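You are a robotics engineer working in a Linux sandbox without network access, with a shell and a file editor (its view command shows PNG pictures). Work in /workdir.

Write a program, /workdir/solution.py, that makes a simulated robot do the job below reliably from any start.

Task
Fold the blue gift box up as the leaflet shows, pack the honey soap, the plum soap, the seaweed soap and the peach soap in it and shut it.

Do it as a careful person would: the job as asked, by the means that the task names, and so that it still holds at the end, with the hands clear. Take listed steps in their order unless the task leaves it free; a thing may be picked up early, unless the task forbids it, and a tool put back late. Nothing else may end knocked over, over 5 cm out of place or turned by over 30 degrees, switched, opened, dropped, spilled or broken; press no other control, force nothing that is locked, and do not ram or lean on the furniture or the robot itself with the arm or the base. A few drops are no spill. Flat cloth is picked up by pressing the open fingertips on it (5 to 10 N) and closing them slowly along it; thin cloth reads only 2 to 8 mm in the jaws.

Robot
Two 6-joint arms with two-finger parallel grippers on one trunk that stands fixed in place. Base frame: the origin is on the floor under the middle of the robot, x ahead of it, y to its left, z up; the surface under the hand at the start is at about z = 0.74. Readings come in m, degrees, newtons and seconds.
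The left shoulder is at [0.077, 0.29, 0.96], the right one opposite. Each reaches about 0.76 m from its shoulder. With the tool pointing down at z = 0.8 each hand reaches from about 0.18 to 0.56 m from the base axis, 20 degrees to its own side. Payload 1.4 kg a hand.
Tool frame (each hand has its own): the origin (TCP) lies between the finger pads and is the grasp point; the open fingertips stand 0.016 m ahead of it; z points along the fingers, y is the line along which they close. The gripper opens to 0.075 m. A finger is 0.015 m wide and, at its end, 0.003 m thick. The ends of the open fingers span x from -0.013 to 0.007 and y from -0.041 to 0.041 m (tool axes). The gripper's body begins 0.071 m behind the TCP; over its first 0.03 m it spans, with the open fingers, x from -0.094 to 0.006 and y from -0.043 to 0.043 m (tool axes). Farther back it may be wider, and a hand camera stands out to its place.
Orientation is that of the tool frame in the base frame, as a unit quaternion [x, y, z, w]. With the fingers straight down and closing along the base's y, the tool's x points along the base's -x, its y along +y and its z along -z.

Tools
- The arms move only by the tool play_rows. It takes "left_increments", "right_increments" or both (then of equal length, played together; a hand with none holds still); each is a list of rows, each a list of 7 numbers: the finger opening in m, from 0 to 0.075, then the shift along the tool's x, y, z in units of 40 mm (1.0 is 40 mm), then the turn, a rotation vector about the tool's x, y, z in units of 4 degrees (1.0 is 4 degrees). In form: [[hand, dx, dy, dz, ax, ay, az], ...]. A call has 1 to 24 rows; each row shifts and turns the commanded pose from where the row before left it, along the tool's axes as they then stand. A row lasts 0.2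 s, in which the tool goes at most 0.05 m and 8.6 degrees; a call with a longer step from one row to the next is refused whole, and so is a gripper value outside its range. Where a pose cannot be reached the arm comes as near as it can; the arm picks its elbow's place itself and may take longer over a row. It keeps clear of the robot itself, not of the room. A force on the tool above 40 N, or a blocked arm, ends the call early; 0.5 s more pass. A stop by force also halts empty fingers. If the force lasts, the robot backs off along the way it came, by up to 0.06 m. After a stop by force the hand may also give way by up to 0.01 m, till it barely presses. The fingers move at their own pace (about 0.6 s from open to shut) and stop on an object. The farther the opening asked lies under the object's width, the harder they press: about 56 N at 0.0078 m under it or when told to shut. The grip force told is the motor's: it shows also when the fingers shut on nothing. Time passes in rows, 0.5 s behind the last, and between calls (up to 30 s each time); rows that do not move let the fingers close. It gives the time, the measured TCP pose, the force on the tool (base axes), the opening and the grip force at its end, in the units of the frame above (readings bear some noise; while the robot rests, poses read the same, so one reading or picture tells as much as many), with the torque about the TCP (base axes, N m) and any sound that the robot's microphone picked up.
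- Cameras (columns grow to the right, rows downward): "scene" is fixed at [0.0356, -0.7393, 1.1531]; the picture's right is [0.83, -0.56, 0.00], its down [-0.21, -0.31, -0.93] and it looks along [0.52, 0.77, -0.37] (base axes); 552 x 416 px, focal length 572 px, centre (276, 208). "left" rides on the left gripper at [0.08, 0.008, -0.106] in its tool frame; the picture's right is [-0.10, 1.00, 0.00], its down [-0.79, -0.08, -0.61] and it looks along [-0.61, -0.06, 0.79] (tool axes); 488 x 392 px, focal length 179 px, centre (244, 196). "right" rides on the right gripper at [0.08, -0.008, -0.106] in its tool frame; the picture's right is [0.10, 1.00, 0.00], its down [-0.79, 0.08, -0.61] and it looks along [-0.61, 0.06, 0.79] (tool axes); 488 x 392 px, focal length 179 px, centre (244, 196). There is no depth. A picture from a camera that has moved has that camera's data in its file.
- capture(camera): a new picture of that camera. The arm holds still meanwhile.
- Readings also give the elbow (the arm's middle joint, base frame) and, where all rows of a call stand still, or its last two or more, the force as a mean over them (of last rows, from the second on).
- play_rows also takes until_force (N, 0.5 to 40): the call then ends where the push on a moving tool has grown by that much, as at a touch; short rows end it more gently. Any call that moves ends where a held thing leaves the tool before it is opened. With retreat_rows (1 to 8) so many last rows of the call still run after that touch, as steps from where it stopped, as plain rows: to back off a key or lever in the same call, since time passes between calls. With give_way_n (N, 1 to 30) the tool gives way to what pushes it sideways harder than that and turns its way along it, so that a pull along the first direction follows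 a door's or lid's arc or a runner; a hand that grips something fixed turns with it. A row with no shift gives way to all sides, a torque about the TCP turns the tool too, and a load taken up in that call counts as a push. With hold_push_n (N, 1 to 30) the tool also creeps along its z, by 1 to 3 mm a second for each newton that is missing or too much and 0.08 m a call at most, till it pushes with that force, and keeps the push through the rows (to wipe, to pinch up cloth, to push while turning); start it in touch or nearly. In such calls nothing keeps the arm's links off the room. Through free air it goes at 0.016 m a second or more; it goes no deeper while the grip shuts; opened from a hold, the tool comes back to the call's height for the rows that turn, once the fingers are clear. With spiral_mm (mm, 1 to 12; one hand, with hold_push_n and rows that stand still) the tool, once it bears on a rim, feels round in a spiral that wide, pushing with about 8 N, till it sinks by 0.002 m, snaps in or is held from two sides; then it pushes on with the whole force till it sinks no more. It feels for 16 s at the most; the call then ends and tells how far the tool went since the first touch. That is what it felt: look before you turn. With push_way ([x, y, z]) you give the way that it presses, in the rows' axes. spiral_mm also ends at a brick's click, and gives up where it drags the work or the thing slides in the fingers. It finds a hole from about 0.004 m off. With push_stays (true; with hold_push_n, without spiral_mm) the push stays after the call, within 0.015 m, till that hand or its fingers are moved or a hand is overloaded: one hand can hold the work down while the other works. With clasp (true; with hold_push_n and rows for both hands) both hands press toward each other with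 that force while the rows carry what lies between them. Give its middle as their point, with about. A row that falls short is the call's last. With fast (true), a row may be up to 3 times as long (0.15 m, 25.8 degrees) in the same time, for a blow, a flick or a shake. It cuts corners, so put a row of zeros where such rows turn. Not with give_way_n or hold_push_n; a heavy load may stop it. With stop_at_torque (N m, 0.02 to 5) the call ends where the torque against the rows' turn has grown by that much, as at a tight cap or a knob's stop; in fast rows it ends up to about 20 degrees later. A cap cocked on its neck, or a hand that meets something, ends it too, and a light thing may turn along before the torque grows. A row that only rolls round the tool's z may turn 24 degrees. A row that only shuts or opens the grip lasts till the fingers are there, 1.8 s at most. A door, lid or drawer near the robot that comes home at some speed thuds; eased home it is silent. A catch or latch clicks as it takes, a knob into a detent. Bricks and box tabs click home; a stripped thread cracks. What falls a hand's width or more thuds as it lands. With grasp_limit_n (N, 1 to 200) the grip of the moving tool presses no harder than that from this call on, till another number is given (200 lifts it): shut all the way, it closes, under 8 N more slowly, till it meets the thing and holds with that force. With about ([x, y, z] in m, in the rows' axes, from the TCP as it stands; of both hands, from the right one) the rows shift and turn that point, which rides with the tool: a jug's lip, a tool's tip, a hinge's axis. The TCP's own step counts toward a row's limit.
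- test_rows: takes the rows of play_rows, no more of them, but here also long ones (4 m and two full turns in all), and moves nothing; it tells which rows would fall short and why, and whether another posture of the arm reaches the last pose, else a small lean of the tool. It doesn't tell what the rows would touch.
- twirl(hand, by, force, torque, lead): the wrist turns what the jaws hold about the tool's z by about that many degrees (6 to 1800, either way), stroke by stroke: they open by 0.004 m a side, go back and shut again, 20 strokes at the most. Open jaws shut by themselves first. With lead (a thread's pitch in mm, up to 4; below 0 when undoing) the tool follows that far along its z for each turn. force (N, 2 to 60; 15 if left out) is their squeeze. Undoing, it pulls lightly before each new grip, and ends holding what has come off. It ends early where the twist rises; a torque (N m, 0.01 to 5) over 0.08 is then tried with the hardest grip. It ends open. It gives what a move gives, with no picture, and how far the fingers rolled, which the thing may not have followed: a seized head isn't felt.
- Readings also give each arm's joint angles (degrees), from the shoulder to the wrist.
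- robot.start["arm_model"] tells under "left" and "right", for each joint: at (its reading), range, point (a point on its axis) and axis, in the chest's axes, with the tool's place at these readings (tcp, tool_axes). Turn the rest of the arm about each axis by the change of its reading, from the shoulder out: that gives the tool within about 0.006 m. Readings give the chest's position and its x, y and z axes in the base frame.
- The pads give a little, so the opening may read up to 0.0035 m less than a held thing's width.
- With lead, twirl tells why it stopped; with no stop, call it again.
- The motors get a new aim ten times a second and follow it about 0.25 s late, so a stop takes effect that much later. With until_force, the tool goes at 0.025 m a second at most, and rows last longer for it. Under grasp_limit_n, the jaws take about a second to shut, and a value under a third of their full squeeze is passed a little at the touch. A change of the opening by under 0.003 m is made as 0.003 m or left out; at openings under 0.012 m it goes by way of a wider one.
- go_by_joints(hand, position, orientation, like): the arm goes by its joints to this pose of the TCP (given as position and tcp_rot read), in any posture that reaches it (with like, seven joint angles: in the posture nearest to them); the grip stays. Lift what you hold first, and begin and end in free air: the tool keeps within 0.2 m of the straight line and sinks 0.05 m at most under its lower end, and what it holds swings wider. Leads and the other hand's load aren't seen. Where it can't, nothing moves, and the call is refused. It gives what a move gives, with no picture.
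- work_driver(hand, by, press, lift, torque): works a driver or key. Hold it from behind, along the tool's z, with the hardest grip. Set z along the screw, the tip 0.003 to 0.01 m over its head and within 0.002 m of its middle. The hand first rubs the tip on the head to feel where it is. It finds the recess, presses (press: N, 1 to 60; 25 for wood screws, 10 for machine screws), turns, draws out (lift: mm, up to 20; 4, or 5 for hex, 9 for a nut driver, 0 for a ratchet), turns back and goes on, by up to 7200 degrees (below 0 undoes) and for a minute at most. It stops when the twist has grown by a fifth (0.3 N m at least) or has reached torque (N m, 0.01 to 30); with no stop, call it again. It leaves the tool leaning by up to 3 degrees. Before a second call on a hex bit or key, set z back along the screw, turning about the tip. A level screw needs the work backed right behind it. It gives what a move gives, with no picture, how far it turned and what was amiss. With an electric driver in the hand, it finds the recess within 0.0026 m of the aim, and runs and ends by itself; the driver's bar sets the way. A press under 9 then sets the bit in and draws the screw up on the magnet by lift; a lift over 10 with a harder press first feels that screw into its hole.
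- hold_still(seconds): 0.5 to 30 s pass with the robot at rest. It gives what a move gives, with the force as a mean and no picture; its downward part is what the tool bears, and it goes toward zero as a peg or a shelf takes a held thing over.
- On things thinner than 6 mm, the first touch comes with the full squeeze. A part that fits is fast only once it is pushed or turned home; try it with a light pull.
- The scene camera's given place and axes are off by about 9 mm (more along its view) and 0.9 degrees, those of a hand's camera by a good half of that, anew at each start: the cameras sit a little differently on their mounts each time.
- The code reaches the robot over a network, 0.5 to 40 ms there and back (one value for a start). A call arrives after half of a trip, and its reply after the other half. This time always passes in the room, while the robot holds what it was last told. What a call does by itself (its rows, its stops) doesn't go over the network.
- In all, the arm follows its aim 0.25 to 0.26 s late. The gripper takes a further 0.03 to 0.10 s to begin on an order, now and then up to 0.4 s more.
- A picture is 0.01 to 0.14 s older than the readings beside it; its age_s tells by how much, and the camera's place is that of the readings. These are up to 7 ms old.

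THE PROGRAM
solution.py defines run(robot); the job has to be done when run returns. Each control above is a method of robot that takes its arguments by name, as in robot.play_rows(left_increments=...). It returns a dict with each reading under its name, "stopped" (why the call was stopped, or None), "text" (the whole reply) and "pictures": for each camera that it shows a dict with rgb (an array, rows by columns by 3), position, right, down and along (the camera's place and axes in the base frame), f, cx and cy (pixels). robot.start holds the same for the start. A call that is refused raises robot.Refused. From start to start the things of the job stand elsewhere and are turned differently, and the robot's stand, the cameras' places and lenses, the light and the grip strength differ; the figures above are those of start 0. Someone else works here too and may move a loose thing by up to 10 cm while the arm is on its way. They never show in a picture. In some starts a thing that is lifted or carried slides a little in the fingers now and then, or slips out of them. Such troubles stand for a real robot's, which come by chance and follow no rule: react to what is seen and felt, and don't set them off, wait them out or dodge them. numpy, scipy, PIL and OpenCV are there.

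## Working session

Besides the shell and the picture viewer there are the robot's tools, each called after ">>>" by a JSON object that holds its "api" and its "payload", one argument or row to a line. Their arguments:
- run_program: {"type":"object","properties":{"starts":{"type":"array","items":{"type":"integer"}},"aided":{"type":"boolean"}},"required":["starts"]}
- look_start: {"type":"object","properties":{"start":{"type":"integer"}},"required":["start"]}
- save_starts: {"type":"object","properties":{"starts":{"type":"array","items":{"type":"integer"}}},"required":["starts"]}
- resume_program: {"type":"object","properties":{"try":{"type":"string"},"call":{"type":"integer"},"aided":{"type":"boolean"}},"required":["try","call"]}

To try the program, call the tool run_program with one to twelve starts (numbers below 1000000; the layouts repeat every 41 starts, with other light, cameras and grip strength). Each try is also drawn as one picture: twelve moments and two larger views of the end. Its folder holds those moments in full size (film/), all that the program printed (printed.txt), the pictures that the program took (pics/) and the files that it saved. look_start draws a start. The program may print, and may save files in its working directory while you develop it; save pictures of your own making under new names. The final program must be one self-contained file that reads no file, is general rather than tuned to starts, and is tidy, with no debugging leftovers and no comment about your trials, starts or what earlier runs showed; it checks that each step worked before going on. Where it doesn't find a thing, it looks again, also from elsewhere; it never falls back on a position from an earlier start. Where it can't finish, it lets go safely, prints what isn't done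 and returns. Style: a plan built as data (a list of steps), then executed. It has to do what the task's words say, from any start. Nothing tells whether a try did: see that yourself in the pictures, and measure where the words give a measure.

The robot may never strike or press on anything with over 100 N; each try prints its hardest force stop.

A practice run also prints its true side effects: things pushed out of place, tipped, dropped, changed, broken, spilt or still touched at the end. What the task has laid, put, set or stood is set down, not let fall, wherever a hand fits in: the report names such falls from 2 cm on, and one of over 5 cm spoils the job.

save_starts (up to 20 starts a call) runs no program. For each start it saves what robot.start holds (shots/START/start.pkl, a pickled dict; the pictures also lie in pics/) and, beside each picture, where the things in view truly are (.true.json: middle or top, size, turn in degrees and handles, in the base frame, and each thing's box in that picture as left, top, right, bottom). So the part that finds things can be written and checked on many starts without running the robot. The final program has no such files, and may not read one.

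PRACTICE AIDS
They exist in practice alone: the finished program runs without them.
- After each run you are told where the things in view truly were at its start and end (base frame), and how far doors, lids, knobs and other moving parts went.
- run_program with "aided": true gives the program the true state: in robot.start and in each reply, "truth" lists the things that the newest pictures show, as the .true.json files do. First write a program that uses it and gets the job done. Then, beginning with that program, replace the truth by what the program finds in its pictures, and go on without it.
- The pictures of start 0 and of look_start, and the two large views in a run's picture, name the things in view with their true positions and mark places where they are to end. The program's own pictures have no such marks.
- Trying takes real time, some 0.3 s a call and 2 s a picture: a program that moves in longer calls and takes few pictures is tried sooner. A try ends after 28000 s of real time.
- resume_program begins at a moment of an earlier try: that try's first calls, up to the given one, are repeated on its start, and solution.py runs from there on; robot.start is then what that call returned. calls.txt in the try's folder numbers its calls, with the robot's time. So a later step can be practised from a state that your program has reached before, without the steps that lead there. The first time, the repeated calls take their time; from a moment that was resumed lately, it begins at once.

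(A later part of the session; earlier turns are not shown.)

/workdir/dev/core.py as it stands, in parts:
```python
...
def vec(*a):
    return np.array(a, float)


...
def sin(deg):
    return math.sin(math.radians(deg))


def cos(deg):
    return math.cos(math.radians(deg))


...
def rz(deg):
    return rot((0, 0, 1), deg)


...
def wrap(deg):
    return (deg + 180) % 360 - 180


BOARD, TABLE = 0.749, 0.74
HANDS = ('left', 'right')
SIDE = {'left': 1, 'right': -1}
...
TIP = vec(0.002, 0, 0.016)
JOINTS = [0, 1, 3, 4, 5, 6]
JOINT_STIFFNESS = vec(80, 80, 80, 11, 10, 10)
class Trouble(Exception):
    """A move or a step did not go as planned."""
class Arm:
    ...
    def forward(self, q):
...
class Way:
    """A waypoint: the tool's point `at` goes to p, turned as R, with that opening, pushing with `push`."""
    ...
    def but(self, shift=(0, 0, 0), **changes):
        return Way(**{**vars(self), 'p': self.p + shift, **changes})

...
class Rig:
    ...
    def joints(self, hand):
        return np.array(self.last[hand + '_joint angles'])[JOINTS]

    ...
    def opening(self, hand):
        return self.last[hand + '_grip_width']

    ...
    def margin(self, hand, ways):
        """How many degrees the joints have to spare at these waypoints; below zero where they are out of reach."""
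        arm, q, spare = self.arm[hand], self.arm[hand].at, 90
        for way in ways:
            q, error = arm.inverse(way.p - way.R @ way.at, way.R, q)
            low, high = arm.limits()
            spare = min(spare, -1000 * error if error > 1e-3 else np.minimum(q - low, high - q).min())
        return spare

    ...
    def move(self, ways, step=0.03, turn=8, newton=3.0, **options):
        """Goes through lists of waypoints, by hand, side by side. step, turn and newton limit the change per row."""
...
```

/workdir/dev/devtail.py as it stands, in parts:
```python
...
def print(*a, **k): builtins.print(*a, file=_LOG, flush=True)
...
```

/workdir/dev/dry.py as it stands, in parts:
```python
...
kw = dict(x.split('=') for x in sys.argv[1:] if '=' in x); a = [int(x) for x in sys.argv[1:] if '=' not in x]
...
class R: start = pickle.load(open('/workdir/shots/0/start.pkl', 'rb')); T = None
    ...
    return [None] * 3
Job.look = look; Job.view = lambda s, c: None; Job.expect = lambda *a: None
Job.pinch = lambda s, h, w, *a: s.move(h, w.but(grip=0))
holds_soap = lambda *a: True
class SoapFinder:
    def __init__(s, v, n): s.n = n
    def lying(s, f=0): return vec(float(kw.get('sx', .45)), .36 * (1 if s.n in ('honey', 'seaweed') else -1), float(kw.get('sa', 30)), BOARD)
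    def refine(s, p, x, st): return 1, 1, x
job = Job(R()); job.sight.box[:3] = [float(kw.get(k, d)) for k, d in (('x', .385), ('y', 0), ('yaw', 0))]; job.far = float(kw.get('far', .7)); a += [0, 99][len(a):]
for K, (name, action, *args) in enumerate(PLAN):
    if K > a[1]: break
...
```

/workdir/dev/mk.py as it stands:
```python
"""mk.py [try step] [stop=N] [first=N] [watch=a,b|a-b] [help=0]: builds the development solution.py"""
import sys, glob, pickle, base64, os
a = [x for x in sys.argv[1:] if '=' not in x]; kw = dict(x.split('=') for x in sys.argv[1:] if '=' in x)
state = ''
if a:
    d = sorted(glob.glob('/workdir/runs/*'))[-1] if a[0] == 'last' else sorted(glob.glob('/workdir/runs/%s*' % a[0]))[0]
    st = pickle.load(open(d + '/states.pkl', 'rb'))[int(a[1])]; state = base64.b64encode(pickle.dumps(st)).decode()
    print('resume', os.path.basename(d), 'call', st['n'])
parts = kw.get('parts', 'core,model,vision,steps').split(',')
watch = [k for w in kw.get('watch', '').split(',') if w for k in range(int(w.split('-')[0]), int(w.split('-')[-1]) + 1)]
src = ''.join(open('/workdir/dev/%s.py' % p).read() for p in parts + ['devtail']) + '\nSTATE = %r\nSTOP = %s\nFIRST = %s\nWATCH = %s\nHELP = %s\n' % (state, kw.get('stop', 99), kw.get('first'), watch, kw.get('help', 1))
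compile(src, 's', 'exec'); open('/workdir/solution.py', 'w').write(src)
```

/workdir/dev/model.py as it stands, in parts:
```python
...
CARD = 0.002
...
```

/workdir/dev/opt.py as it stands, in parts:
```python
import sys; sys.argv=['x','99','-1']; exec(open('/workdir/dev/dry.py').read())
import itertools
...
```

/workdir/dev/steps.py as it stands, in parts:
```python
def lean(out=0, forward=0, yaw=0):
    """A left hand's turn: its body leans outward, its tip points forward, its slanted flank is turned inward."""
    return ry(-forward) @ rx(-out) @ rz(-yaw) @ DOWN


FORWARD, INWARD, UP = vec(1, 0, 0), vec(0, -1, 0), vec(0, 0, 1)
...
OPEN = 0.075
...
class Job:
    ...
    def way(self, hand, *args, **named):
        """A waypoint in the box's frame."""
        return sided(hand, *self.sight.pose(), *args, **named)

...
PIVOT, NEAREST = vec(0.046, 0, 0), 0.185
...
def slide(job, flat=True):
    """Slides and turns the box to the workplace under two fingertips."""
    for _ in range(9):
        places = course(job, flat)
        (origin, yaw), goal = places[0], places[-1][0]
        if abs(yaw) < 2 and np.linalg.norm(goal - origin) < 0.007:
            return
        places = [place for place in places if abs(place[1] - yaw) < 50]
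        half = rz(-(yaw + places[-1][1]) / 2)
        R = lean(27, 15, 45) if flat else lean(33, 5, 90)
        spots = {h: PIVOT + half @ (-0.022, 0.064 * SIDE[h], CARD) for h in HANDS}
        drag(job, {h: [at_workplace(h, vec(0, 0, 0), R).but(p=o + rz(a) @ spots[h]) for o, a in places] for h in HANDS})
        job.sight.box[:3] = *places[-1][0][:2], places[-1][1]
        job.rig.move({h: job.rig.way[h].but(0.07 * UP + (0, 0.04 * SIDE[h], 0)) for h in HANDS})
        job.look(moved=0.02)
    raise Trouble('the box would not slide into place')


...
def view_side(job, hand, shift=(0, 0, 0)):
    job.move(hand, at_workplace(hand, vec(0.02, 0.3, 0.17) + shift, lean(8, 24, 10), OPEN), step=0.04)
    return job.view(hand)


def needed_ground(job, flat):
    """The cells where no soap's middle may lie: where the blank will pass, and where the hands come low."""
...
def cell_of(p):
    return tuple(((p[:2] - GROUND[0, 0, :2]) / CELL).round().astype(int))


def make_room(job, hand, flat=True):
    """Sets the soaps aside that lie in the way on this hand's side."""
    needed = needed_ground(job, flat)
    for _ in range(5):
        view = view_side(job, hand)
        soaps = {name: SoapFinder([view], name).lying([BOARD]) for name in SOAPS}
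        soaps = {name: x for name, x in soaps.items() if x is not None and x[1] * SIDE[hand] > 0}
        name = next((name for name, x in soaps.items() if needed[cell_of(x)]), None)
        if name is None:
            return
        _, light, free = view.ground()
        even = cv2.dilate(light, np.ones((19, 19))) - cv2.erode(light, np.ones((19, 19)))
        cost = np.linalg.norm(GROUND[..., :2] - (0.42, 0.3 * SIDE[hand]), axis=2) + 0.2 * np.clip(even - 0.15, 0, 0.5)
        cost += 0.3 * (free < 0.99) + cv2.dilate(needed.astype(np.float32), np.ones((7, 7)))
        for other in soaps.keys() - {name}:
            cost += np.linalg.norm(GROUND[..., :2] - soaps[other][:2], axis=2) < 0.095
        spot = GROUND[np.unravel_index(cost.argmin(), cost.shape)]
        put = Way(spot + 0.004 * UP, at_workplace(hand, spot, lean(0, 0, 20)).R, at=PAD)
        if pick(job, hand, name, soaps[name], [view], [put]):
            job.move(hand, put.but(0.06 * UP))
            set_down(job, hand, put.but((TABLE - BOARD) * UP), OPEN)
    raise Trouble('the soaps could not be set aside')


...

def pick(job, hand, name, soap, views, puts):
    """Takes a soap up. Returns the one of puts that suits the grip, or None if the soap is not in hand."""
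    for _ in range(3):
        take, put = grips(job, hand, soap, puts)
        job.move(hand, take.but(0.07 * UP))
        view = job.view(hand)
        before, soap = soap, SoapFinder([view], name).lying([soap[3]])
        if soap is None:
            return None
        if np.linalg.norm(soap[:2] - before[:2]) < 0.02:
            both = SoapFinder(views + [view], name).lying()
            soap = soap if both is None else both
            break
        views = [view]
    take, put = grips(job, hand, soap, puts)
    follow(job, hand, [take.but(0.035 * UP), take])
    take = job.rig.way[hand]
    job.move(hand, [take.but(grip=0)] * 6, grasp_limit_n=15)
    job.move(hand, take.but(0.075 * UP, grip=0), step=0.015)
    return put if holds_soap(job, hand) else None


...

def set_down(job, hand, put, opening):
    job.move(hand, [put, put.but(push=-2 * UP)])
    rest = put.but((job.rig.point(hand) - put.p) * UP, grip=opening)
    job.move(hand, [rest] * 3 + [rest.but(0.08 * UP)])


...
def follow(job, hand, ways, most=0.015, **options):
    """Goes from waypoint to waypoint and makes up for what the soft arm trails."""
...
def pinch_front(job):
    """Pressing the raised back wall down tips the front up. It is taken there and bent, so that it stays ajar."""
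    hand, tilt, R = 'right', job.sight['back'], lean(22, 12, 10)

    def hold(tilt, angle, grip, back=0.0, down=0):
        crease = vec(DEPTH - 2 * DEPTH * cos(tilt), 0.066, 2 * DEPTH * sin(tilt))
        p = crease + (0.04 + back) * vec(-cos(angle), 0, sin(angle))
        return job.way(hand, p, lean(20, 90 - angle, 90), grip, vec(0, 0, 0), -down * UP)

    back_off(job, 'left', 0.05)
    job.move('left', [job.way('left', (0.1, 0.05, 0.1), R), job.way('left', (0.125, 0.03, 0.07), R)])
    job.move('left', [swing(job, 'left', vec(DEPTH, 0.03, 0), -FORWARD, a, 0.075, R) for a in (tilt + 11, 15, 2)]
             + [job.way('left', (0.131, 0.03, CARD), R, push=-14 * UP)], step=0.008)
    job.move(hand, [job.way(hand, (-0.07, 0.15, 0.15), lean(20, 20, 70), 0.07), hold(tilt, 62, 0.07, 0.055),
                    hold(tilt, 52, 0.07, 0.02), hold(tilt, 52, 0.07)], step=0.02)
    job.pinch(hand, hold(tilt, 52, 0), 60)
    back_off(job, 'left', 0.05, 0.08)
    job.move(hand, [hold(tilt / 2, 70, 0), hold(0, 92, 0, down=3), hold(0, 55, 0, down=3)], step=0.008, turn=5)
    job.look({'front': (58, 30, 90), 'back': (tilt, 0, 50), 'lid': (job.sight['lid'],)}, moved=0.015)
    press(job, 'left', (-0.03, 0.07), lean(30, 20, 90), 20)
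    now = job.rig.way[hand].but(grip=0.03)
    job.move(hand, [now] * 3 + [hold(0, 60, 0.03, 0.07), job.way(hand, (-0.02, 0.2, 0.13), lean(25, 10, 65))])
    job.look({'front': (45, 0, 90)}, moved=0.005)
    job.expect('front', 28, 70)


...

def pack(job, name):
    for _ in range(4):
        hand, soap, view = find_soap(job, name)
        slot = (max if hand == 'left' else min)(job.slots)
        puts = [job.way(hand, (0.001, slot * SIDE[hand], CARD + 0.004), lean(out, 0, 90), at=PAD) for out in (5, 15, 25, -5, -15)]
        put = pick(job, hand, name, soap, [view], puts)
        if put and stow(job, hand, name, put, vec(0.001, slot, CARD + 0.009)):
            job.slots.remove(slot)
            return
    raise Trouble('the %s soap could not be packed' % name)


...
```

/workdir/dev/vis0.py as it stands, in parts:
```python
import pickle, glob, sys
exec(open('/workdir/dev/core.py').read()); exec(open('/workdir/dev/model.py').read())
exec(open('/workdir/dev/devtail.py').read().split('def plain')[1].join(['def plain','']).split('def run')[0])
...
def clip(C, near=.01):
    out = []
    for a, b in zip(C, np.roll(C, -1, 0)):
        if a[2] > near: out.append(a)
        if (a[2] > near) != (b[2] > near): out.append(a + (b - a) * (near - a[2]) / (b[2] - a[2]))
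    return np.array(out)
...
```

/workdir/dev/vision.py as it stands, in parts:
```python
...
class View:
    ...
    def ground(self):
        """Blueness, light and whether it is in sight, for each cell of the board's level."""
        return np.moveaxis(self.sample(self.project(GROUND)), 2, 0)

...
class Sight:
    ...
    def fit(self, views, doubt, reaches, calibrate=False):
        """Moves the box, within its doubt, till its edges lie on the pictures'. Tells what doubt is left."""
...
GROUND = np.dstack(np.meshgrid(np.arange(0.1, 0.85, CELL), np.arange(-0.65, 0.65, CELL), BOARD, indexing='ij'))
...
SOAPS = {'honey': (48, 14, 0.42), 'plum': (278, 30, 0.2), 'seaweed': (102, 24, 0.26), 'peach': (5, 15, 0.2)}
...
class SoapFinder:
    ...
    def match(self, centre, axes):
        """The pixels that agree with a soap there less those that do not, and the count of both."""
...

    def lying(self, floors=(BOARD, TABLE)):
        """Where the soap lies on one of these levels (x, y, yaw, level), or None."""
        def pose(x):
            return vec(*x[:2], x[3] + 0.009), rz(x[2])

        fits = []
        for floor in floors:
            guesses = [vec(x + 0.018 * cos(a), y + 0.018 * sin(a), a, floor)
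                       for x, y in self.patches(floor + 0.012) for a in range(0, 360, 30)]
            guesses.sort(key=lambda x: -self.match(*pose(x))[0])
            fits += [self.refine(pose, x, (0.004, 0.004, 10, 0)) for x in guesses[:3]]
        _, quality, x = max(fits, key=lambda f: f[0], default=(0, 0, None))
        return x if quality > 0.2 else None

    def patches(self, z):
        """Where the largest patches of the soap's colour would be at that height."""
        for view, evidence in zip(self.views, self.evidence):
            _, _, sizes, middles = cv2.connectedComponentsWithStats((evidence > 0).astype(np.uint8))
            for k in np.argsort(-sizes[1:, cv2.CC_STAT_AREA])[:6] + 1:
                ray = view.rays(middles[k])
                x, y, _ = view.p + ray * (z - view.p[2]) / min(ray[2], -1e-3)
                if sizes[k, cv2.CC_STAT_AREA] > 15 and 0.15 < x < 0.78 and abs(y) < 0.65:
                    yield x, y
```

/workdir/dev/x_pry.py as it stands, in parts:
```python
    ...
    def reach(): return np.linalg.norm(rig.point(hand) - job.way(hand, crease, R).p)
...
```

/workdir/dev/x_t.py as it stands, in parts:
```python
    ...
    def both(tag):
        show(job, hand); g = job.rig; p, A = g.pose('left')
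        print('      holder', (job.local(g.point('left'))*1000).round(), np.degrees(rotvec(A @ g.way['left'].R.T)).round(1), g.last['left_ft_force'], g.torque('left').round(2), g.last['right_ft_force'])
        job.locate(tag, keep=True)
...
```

```bash
cd /workdir; python3 - <<'E'
s=open('dev/core.py').read()
s=s.replace('''        """How many degrees the joints have to spare at these waypoints; below zero where they are out of reach."""''','''        """What the arm has to spare at these waypoints: degrees in the joints, millimetres to the robot's own stand."""''')
s=s.replace('''            spare = min(spare, -1000 * error if error > 1e-3 else np.minimum(q - low, high - q).min())''','''            p, R, joints, _ = arm.forward(q)
            body = np.r_[p + BULK @ R.T, joints[3:] - (0.045, 0, 0.045)]
            spare = min(spare, -1000 * error if error > 1e-3 else np.minimum(q - low, high - q).min(),
                        1000 * (body * (1, 0, 1) - STAND).take((0, 2), axis=1).max(1).min())''')
s=s.replace("JOINTS = [","BULK = np.array([(-0.094, 0.047, -0.071), (-0.094, -0.047, -0.071), (0.1, 0.02, -0.1), (0.1, -0.02, -0.1)])\nSTAND = vec(0.17, 0, 0.885)\nJOINTS = [")
s=s.replace("(body * (1, 0, 1) - STAND).take((0, 2), axis=1).max(1).min())","(body - STAND)[:, ::2].max(1).min())")
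open('dev/core.py','w').write(s)
s=open('dev/steps.py').read()
i=s.index("def make_room"); j=s.index("def set_down")
s=s[:i]+'''def soaps_beside(view, hand):
    soaps = {name: SoapFinder([view], name).lying([BOARD]) for name in SOAPS}
    return {name: x for name, x in soaps.items() if x is not None and x[1] * SIDE[hand] > 0}


def make_room(job, hand, flat=True):
    """Sets the soaps aside that lie in the way on this hand's side."""
    needed = needed_ground(job, flat)
    for _ in range(5):
        view = view_side(job, hand)
        name = next((name for name, x in soaps_beside(view, hand).items() if needed[cell_of(x)]), None)
        if name is None:
            return
        set_aside(job, hand, name, view, needed)
    raise Trouble('the soaps could not be set aside')


def set_aside(job, hand, name, view, needed):
    """Takes a soap to an even, free spot within easy reach."""
    soaps, (_, light, free), patch = soaps_beside(view, hand), view.ground(), np.ones((19, 19))
    uneven = np.clip(cv2.dilate(light, patch) - cv2.erode(light, patch) - 0.15, 0, 0.5)
    cost = np.linalg.norm(GROUND[..., :2] - (0.42, 0.3 * SIDE[hand]), axis=2) + 0.2 * uneven + 0.3 * (free < 0.99)
    cost += cv2.dilate(needed.astype(np.float32), np.ones((7, 7)))
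    for other in soaps.keys() - {name}:
        cost += np.linalg.norm(GROUND[..., :2] - soaps[other][:2], axis=2) < 0.095
    spot = GROUND[np.unravel_index(cost.argmin(), cost.shape)]
    puts = [Way(spot + 0.004 * UP, rz(-yaw * SIDE[hand]) @ lean(0, tilt), at=PAD) for yaw in (0, 70) for tilt in (0, 15, 30, -15)]
    put = pick(job, hand, name, soaps[name], [view], puts, (0, 180, 90, 270))
    if put:
        job.move(hand, put.but(0.06 * UP))
        set_down(job, hand, put.but((TABLE - BOARD) * UP), OPEN)


PAD = vec(-0.003, 0, 0.016)


def best_grip(job, hand, soap, puts, spins=(0, 180)):
    """Of the ways to take a soap and put it as in one of puts, the best: the arm's room, how to take and to put it."""
    def options():
        for put in puts:
            for spin in spins:
                turn = wrap(soap[2] + spin - math.degrees(math.atan2(put.R[1, 1], put.R[0, 1])))
                take = Way(vec(*soap[:2], soap[3] + 0.004), rz(turn) @ put.R, OPEN, PAD)
                room = job.rig.margin(hand, [take.but(0.075 * UP), take, put.but(0.08 * UP), put])
                yield min(15, room) - 30 * take.R[2, 2] - 0.02 * abs(turn), room, take, put
    return max(options(), key=lambda option: option[0])[1:]


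def pick(job, hand, name, soap, views, puts, spins=(0, 180)):
    """Takes a soap up. Returns the one of puts that suits the grip, or None if the soap is not in hand."""
    room, take, put = best_grip(job, hand, soap, puts, spins)
    job.move(hand, take.but(0.07 * UP))
    seen = SoapFinder(views + [job.view(hand)], name).lying()
    if seen is None or np.linalg.norm(seen[:2] - soap[:2]) > 0.02 or abs(sin(seen[2] - soap[2])) > 0.4:
        return None
    take = take.but(p=vec(*seen[:2], seen[3] + 0.004), R=rz(wrap(2 * (seen[2] - soap[2])) / 2) @ take.R)
    follow(job, hand, [take.but(0.035 * UP), take])
    take = job.rig.way[hand]
    job.move(hand, [take.but(grip=0)] * 6, grasp_limit_n=15)
    job.move(hand, take.but(0.07 * UP, grip=0), step=0.015)
    return put if holds_soap(job, hand) else None


def holds_soap(job, hand):
    return 0.03 < job.rig.opening(hand) < 0.058


'''+s[j:]
s=s.replace('''    seen = SoapFinder(views + [job.view(hand)], name).lying()
    if seen is None or np.linalg.norm(seen[:2] - soap[:2]) > 0.02 or abs(sin(seen[2] - soap[2])) > 0.4:
        return None
''','''    view = job.view(hand)
    seen = SoapFinder([view], name).lying([soap[3]])
    if seen is None or np.linalg.norm(seen[:2] - soap[:2]) > 0.025 or abs(sin(seen[2] - soap[2])) > 0.4:
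        return None
    seen[3] = SoapFinder([first, view], name).level(seen)
    seen = SoapFinder([view], name).settle(seen)[2]
''').replace("def pick(job, hand, name, soap, views, puts","def pick(job, hand, name, soap, first, puts").replace("soaps[name], [view], puts","soaps[name], view, puts")
s=s.replace("    room, take, put = best_grip(job, hand, soap, puts, spins)\n","    _, take, put = best_grip(job, hand, soap, puts, spins)\n")
s=s.replace(".lying([BOARD])",".lying(BOARD)").replace(".lying([soap[3]])",".lying(BOARD)")
s=s.replace('''    seen[3] = SoapFinder([first, view], name).level(seen)
    seen = SoapFinder([view], name).settle(seen)[2]
''','''    both = SoapFinder([first, view], name)
    seen[3] = max((BOARD, TABLE), key=lambda floor: both.settle(vec(*seen[:3], floor))[0])
    seen = SoapFinder([view], name).settle(seen)[2]
''')
s=s.replace('''        put = pick(job, hand, name, soap, [view], puts)
''','''        if best_grip(job, hand, soap, puts)[0] < 4:
            set_aside(job, hand, name, view, needed_ground(job, False))
            continue
        put = pick(job, hand, name, soap, view, puts)
''').replace("def pack(job, name):\n    for _ in range(4):","def pack(job, name):\n    for _ in range(6):")
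s=s.replace('''        spots = {h: PIVOT + half @ (-0.022, 0.064 * SIDE[h], CARD) for h in HANDS}''','''        spots = {h: PIVOT * flat + half @ (-0.022 * flat, 0.064 * SIDE[h], CARD) for h in HANDS}''')
s=s.replace('''    hand, tilt, R = 'right', job.sight['back'], lean(22, 12, 10)
''','''    hand, tilt, R = 'right', job.sight['back'], lean(22, 12, 10)
    out, pitch = (np.interp(job.sight.box[0], (0.335, 0.38), ends) for ends in ((35, 20), (24, 38)))
''').replace("lean(20, 90 - angle, 90), grip","lean(out, min(pitch, 90 - angle), 90), grip").replace("job.way(hand, (-0.07, 0.15, 0.15), lean(20, 20, 70), 0.07)","job.way(hand, (-0.06, 0.15, 0.15), lean(out, 15, 70), 0.07)")
open('dev/steps.py','w').write(s)
s=open('dev/vision.py').read()
i=s.index("    def lying(self"); j=s.index("    def patches")
s=s[:i]+'''    @staticmethod
    def flat(x):
        return vec(*x[:2], x[3] + 0.009), rz(x[2])

    def settle(self, x):
        return self.refine(self.flat, x, (0.004, 0.004, 10, 0))

    def lying(self, floor):
        """Where the soap lies on that level (x, y, yaw, level), or None."""
        guesses = [vec(x + 0.018 * cos(a), y + 0.018 * sin(a), a, floor)
                   for x, y in self.patches(floor + 0.012) for a in range(0, 360, 30)]
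        guesses.sort(key=lambda x: -self.match(*self.flat(x))[0])
        _, quality, x = max(map(self.settle, guesses[:3]), key=lambda fit: fit[0], default=(0, 0, None))
        return x if quality > 0.2 else None

'''+s[j:]
open('dev/vision.py','w').write(s)
s=open('dev/dry.py').read()
s=s.replace("    def refine(s, p, x, st): return 1, 1, x\n","    def refine(s, p, x, st): return 1, 1, x\n    def settle(s, x): return 1, 1, x\n")
s=s.replace("Job.view = lambda s, c: None","Job.view = lambda s, c: type('V', (), dict(ground=lambda s: np.ones((3,) + GROUND.shape[:2])))()")
s=s.replace("class SoapFinder:","_aside = set_aside\ndef set_aside(*a): _aside(*a); kw['sx'] = .42; print('  aside')\nclass SoapFinder:")
open('dev/dry.py','w').write(s)
E
python3 dev/dry.py 8 8 q=1 x=.316 y=.03 yaw=-14 far=.617; for a in "sx=.6 sa=0" "sx=.63 sa=20" "sx=.25 sa=60" "sx=.23 sa=0" "sx=.23 sa=90"; do echo "== $a"; python3 dev/dry.py 29 29 q=1 $a | grep -v wrist/; done; python3 dev/mk.py
```

```text
    pinch_front 1024 {'r near': 173}
    pinch_front 1028 {'r near': 164}
    pinch_front 1032 {'r near': 160}
== sx=.6 sa=0
  aside
== sx=.63 sa=20
  aside
== sx=.25 sa=60
== sx=.23 sa=0
    follow 925 {'l near': 166}
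    follow 925 {'l near': 166}
== sx=.23 sa=90
```

```bash
cd /workdir && ls -la . dev && wc -l dev/core.py dev/model.py dev/vision.py dev/steps.py dev/devtail.py solution.py && cat dev/mk.py
```

```text
.:
total 128
drwxr-xr-x  8 agent agent  4096 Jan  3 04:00 .
drwxr-xr-x 22 root  root   4096 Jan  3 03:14 ..
drwxr-xr-x  2 agent agent  4096 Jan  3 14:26 dev
drwxr-xr-x  2 agent agent  4096 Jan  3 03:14 pics
drwxr-xr-x 85 agent agent  4096 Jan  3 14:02 runs
drwxr-xr-x 32 agent agent  4096 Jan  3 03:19 shots
-rw-r--r--  1 agent agent 74789 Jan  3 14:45 solution.py
drwxr-xr-x  3 agent agent  4096 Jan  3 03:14 start0
-rw-r--r--  1 agent agent  1116 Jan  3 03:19 tr.py
drwxr-xr-x  2 agent agent  4096 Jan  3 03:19 v

dev:
total 5104
drwxr-xr-x 2 agent agent    4096 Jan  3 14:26 .
drwxr-xr-x 8 agent agent    4096 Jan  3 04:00 ..
-rw-r--r-- 1 agent agent     716 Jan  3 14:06 a_cal.py
-rw-r--r-- 1 agent agent    1279 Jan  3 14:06 a_cal2.py
-rw-r--r-- 1 agent agent    1712 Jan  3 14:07 a_cal3.py
-rw-r--r-- 1 agent agent 3451484 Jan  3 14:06 cal.pkl
-rw-r--r-- 1 agent agent 1518666 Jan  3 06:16 coll.pkl
-rw-r--r-- 1 agent agent   10340 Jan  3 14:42 core.py
-rw-r--r-- 1 agent agent     441 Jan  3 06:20 des.py
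-rw-r--r-- 1 agent agent    6786 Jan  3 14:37 devtail.py
-rw-r--r-- 1 agent agent    5652 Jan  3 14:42 dry.py
-rw-r--r-- 1 agent agent    2290 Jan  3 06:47 e1.py
-rw-r--r-- 1 agent agent    3616 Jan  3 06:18 fitcoll.py
-rw-r--r-- 1 agent agent    1992 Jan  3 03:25 kin.py
-rwxr-xr-x 1 agent agent     105 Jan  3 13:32 lg
-rw-r--r-- 1 agent agent    3792 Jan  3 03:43 lib0.py
-rw-r--r-- 1 agent agent    8446 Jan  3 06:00 lib1.py
-rwxr-xr-x 1 agent agent     120 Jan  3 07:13 log
-rw-r--r-- 1 agent agent    1032 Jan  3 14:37 mk.py
-rw-r--r-- 1 agent agent    2437 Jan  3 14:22 model.py
-rw-r--r-- 1 agent agent    2371 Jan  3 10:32 opt.py
-rw-r--r-- 1 agent agent    1255 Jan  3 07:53 rect.py
-rw-r--r-- 1 agent agent     206 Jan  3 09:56 rect2.py
-rw-r--r-- 1 agent agent    1142 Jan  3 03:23 sheet.py
-rw-r--r-- 1 agent agent    1008 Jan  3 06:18 spheres.npy
-rw-r--r-- 1 agent agent   36555 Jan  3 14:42 steps.py
-rw-r--r-- 1 agent agent   26330 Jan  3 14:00 steps_v1.py
-rw-r--r-- 1 agent agent     706 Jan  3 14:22 t1.py
-rw-r--r-- 1 agent agent    1921 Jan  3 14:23 t2.py
-rw-r--r-- 1 agent agent    2412 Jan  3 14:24 t3.py
-rw-r--r-- 1 agent agent    1554 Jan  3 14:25 t4.py
-rw-r--r-- 1 agent agent     721 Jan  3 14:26 t5.py
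-rw-r--r-- 1 agent agent    1170 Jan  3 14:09 top.py
-rw-r--r-- 1 agent agent    1414 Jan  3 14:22 v0.py
-rw-r--r-- 1 agent agent    5105 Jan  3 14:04 vis0.py
-rw-r--r-- 1 agent agent   18616 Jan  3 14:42 vision.py
-rw-r--r-- 1 agent agent    1827 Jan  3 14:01 x_cal.py
-rw-r--r-- 1 agent agent    2082 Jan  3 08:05 x_pry.py
-rw-r--r-- 1 agent agent     801 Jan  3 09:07 x_t.py
   252 dev/core.py
    48 dev/model.py
   352 dev/vision.py
   765 dev/steps.py
    89 dev/devtail.py
  1512 solution.py
  3018 total
"""mk.py [try step] [stop=N] [first=N] [watch=a,b|a-b] [help=0]: builds the development solution.py"""
import sys, glob, pickle, base64, os
a = [x for x in sys.argv[1:] if '=' not in x]; kw = dict(x.split('=') for x in sys.argv[1:] if '=' in x)
state = ''
if a:
    d = sorted(glob.glob('/workdir/runs/*'))[-1] if a[0] == 'last' else sorted(glob.glob('/workdir/runs/%s*' % a[0]))[0]
    st = pickle.load(open(d + '/states.pkl', 'rb'))[int(a[1])]; state = base64.b64encode(pickle.dumps(st)).decode()
    print('resume', os.path.basename(d), 'call', st['n'])
parts = kw.get('parts', 'core,model,vision,steps').split(',')
watch = [k for w in kw.get('watch', '').split(',') if w for k in range(int(w.split('-')[0]), int(w.split('-')[-1]) + 1)]
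src = ''.join(open('/workdir/dev/%s.py' % p).read() for p in parts + ['devtail']) + '\nSTATE = %r\nSTOP = %s\nFIRST = %s\nWATCH = %s\nHELP = %s\n' % (state, kw.get('stop', 99), kw.get('first'), watch, kw.get('help', 1))
compile(src, 's', 'exec'); open('/workdir/solution.py', 'w').write(src)
```

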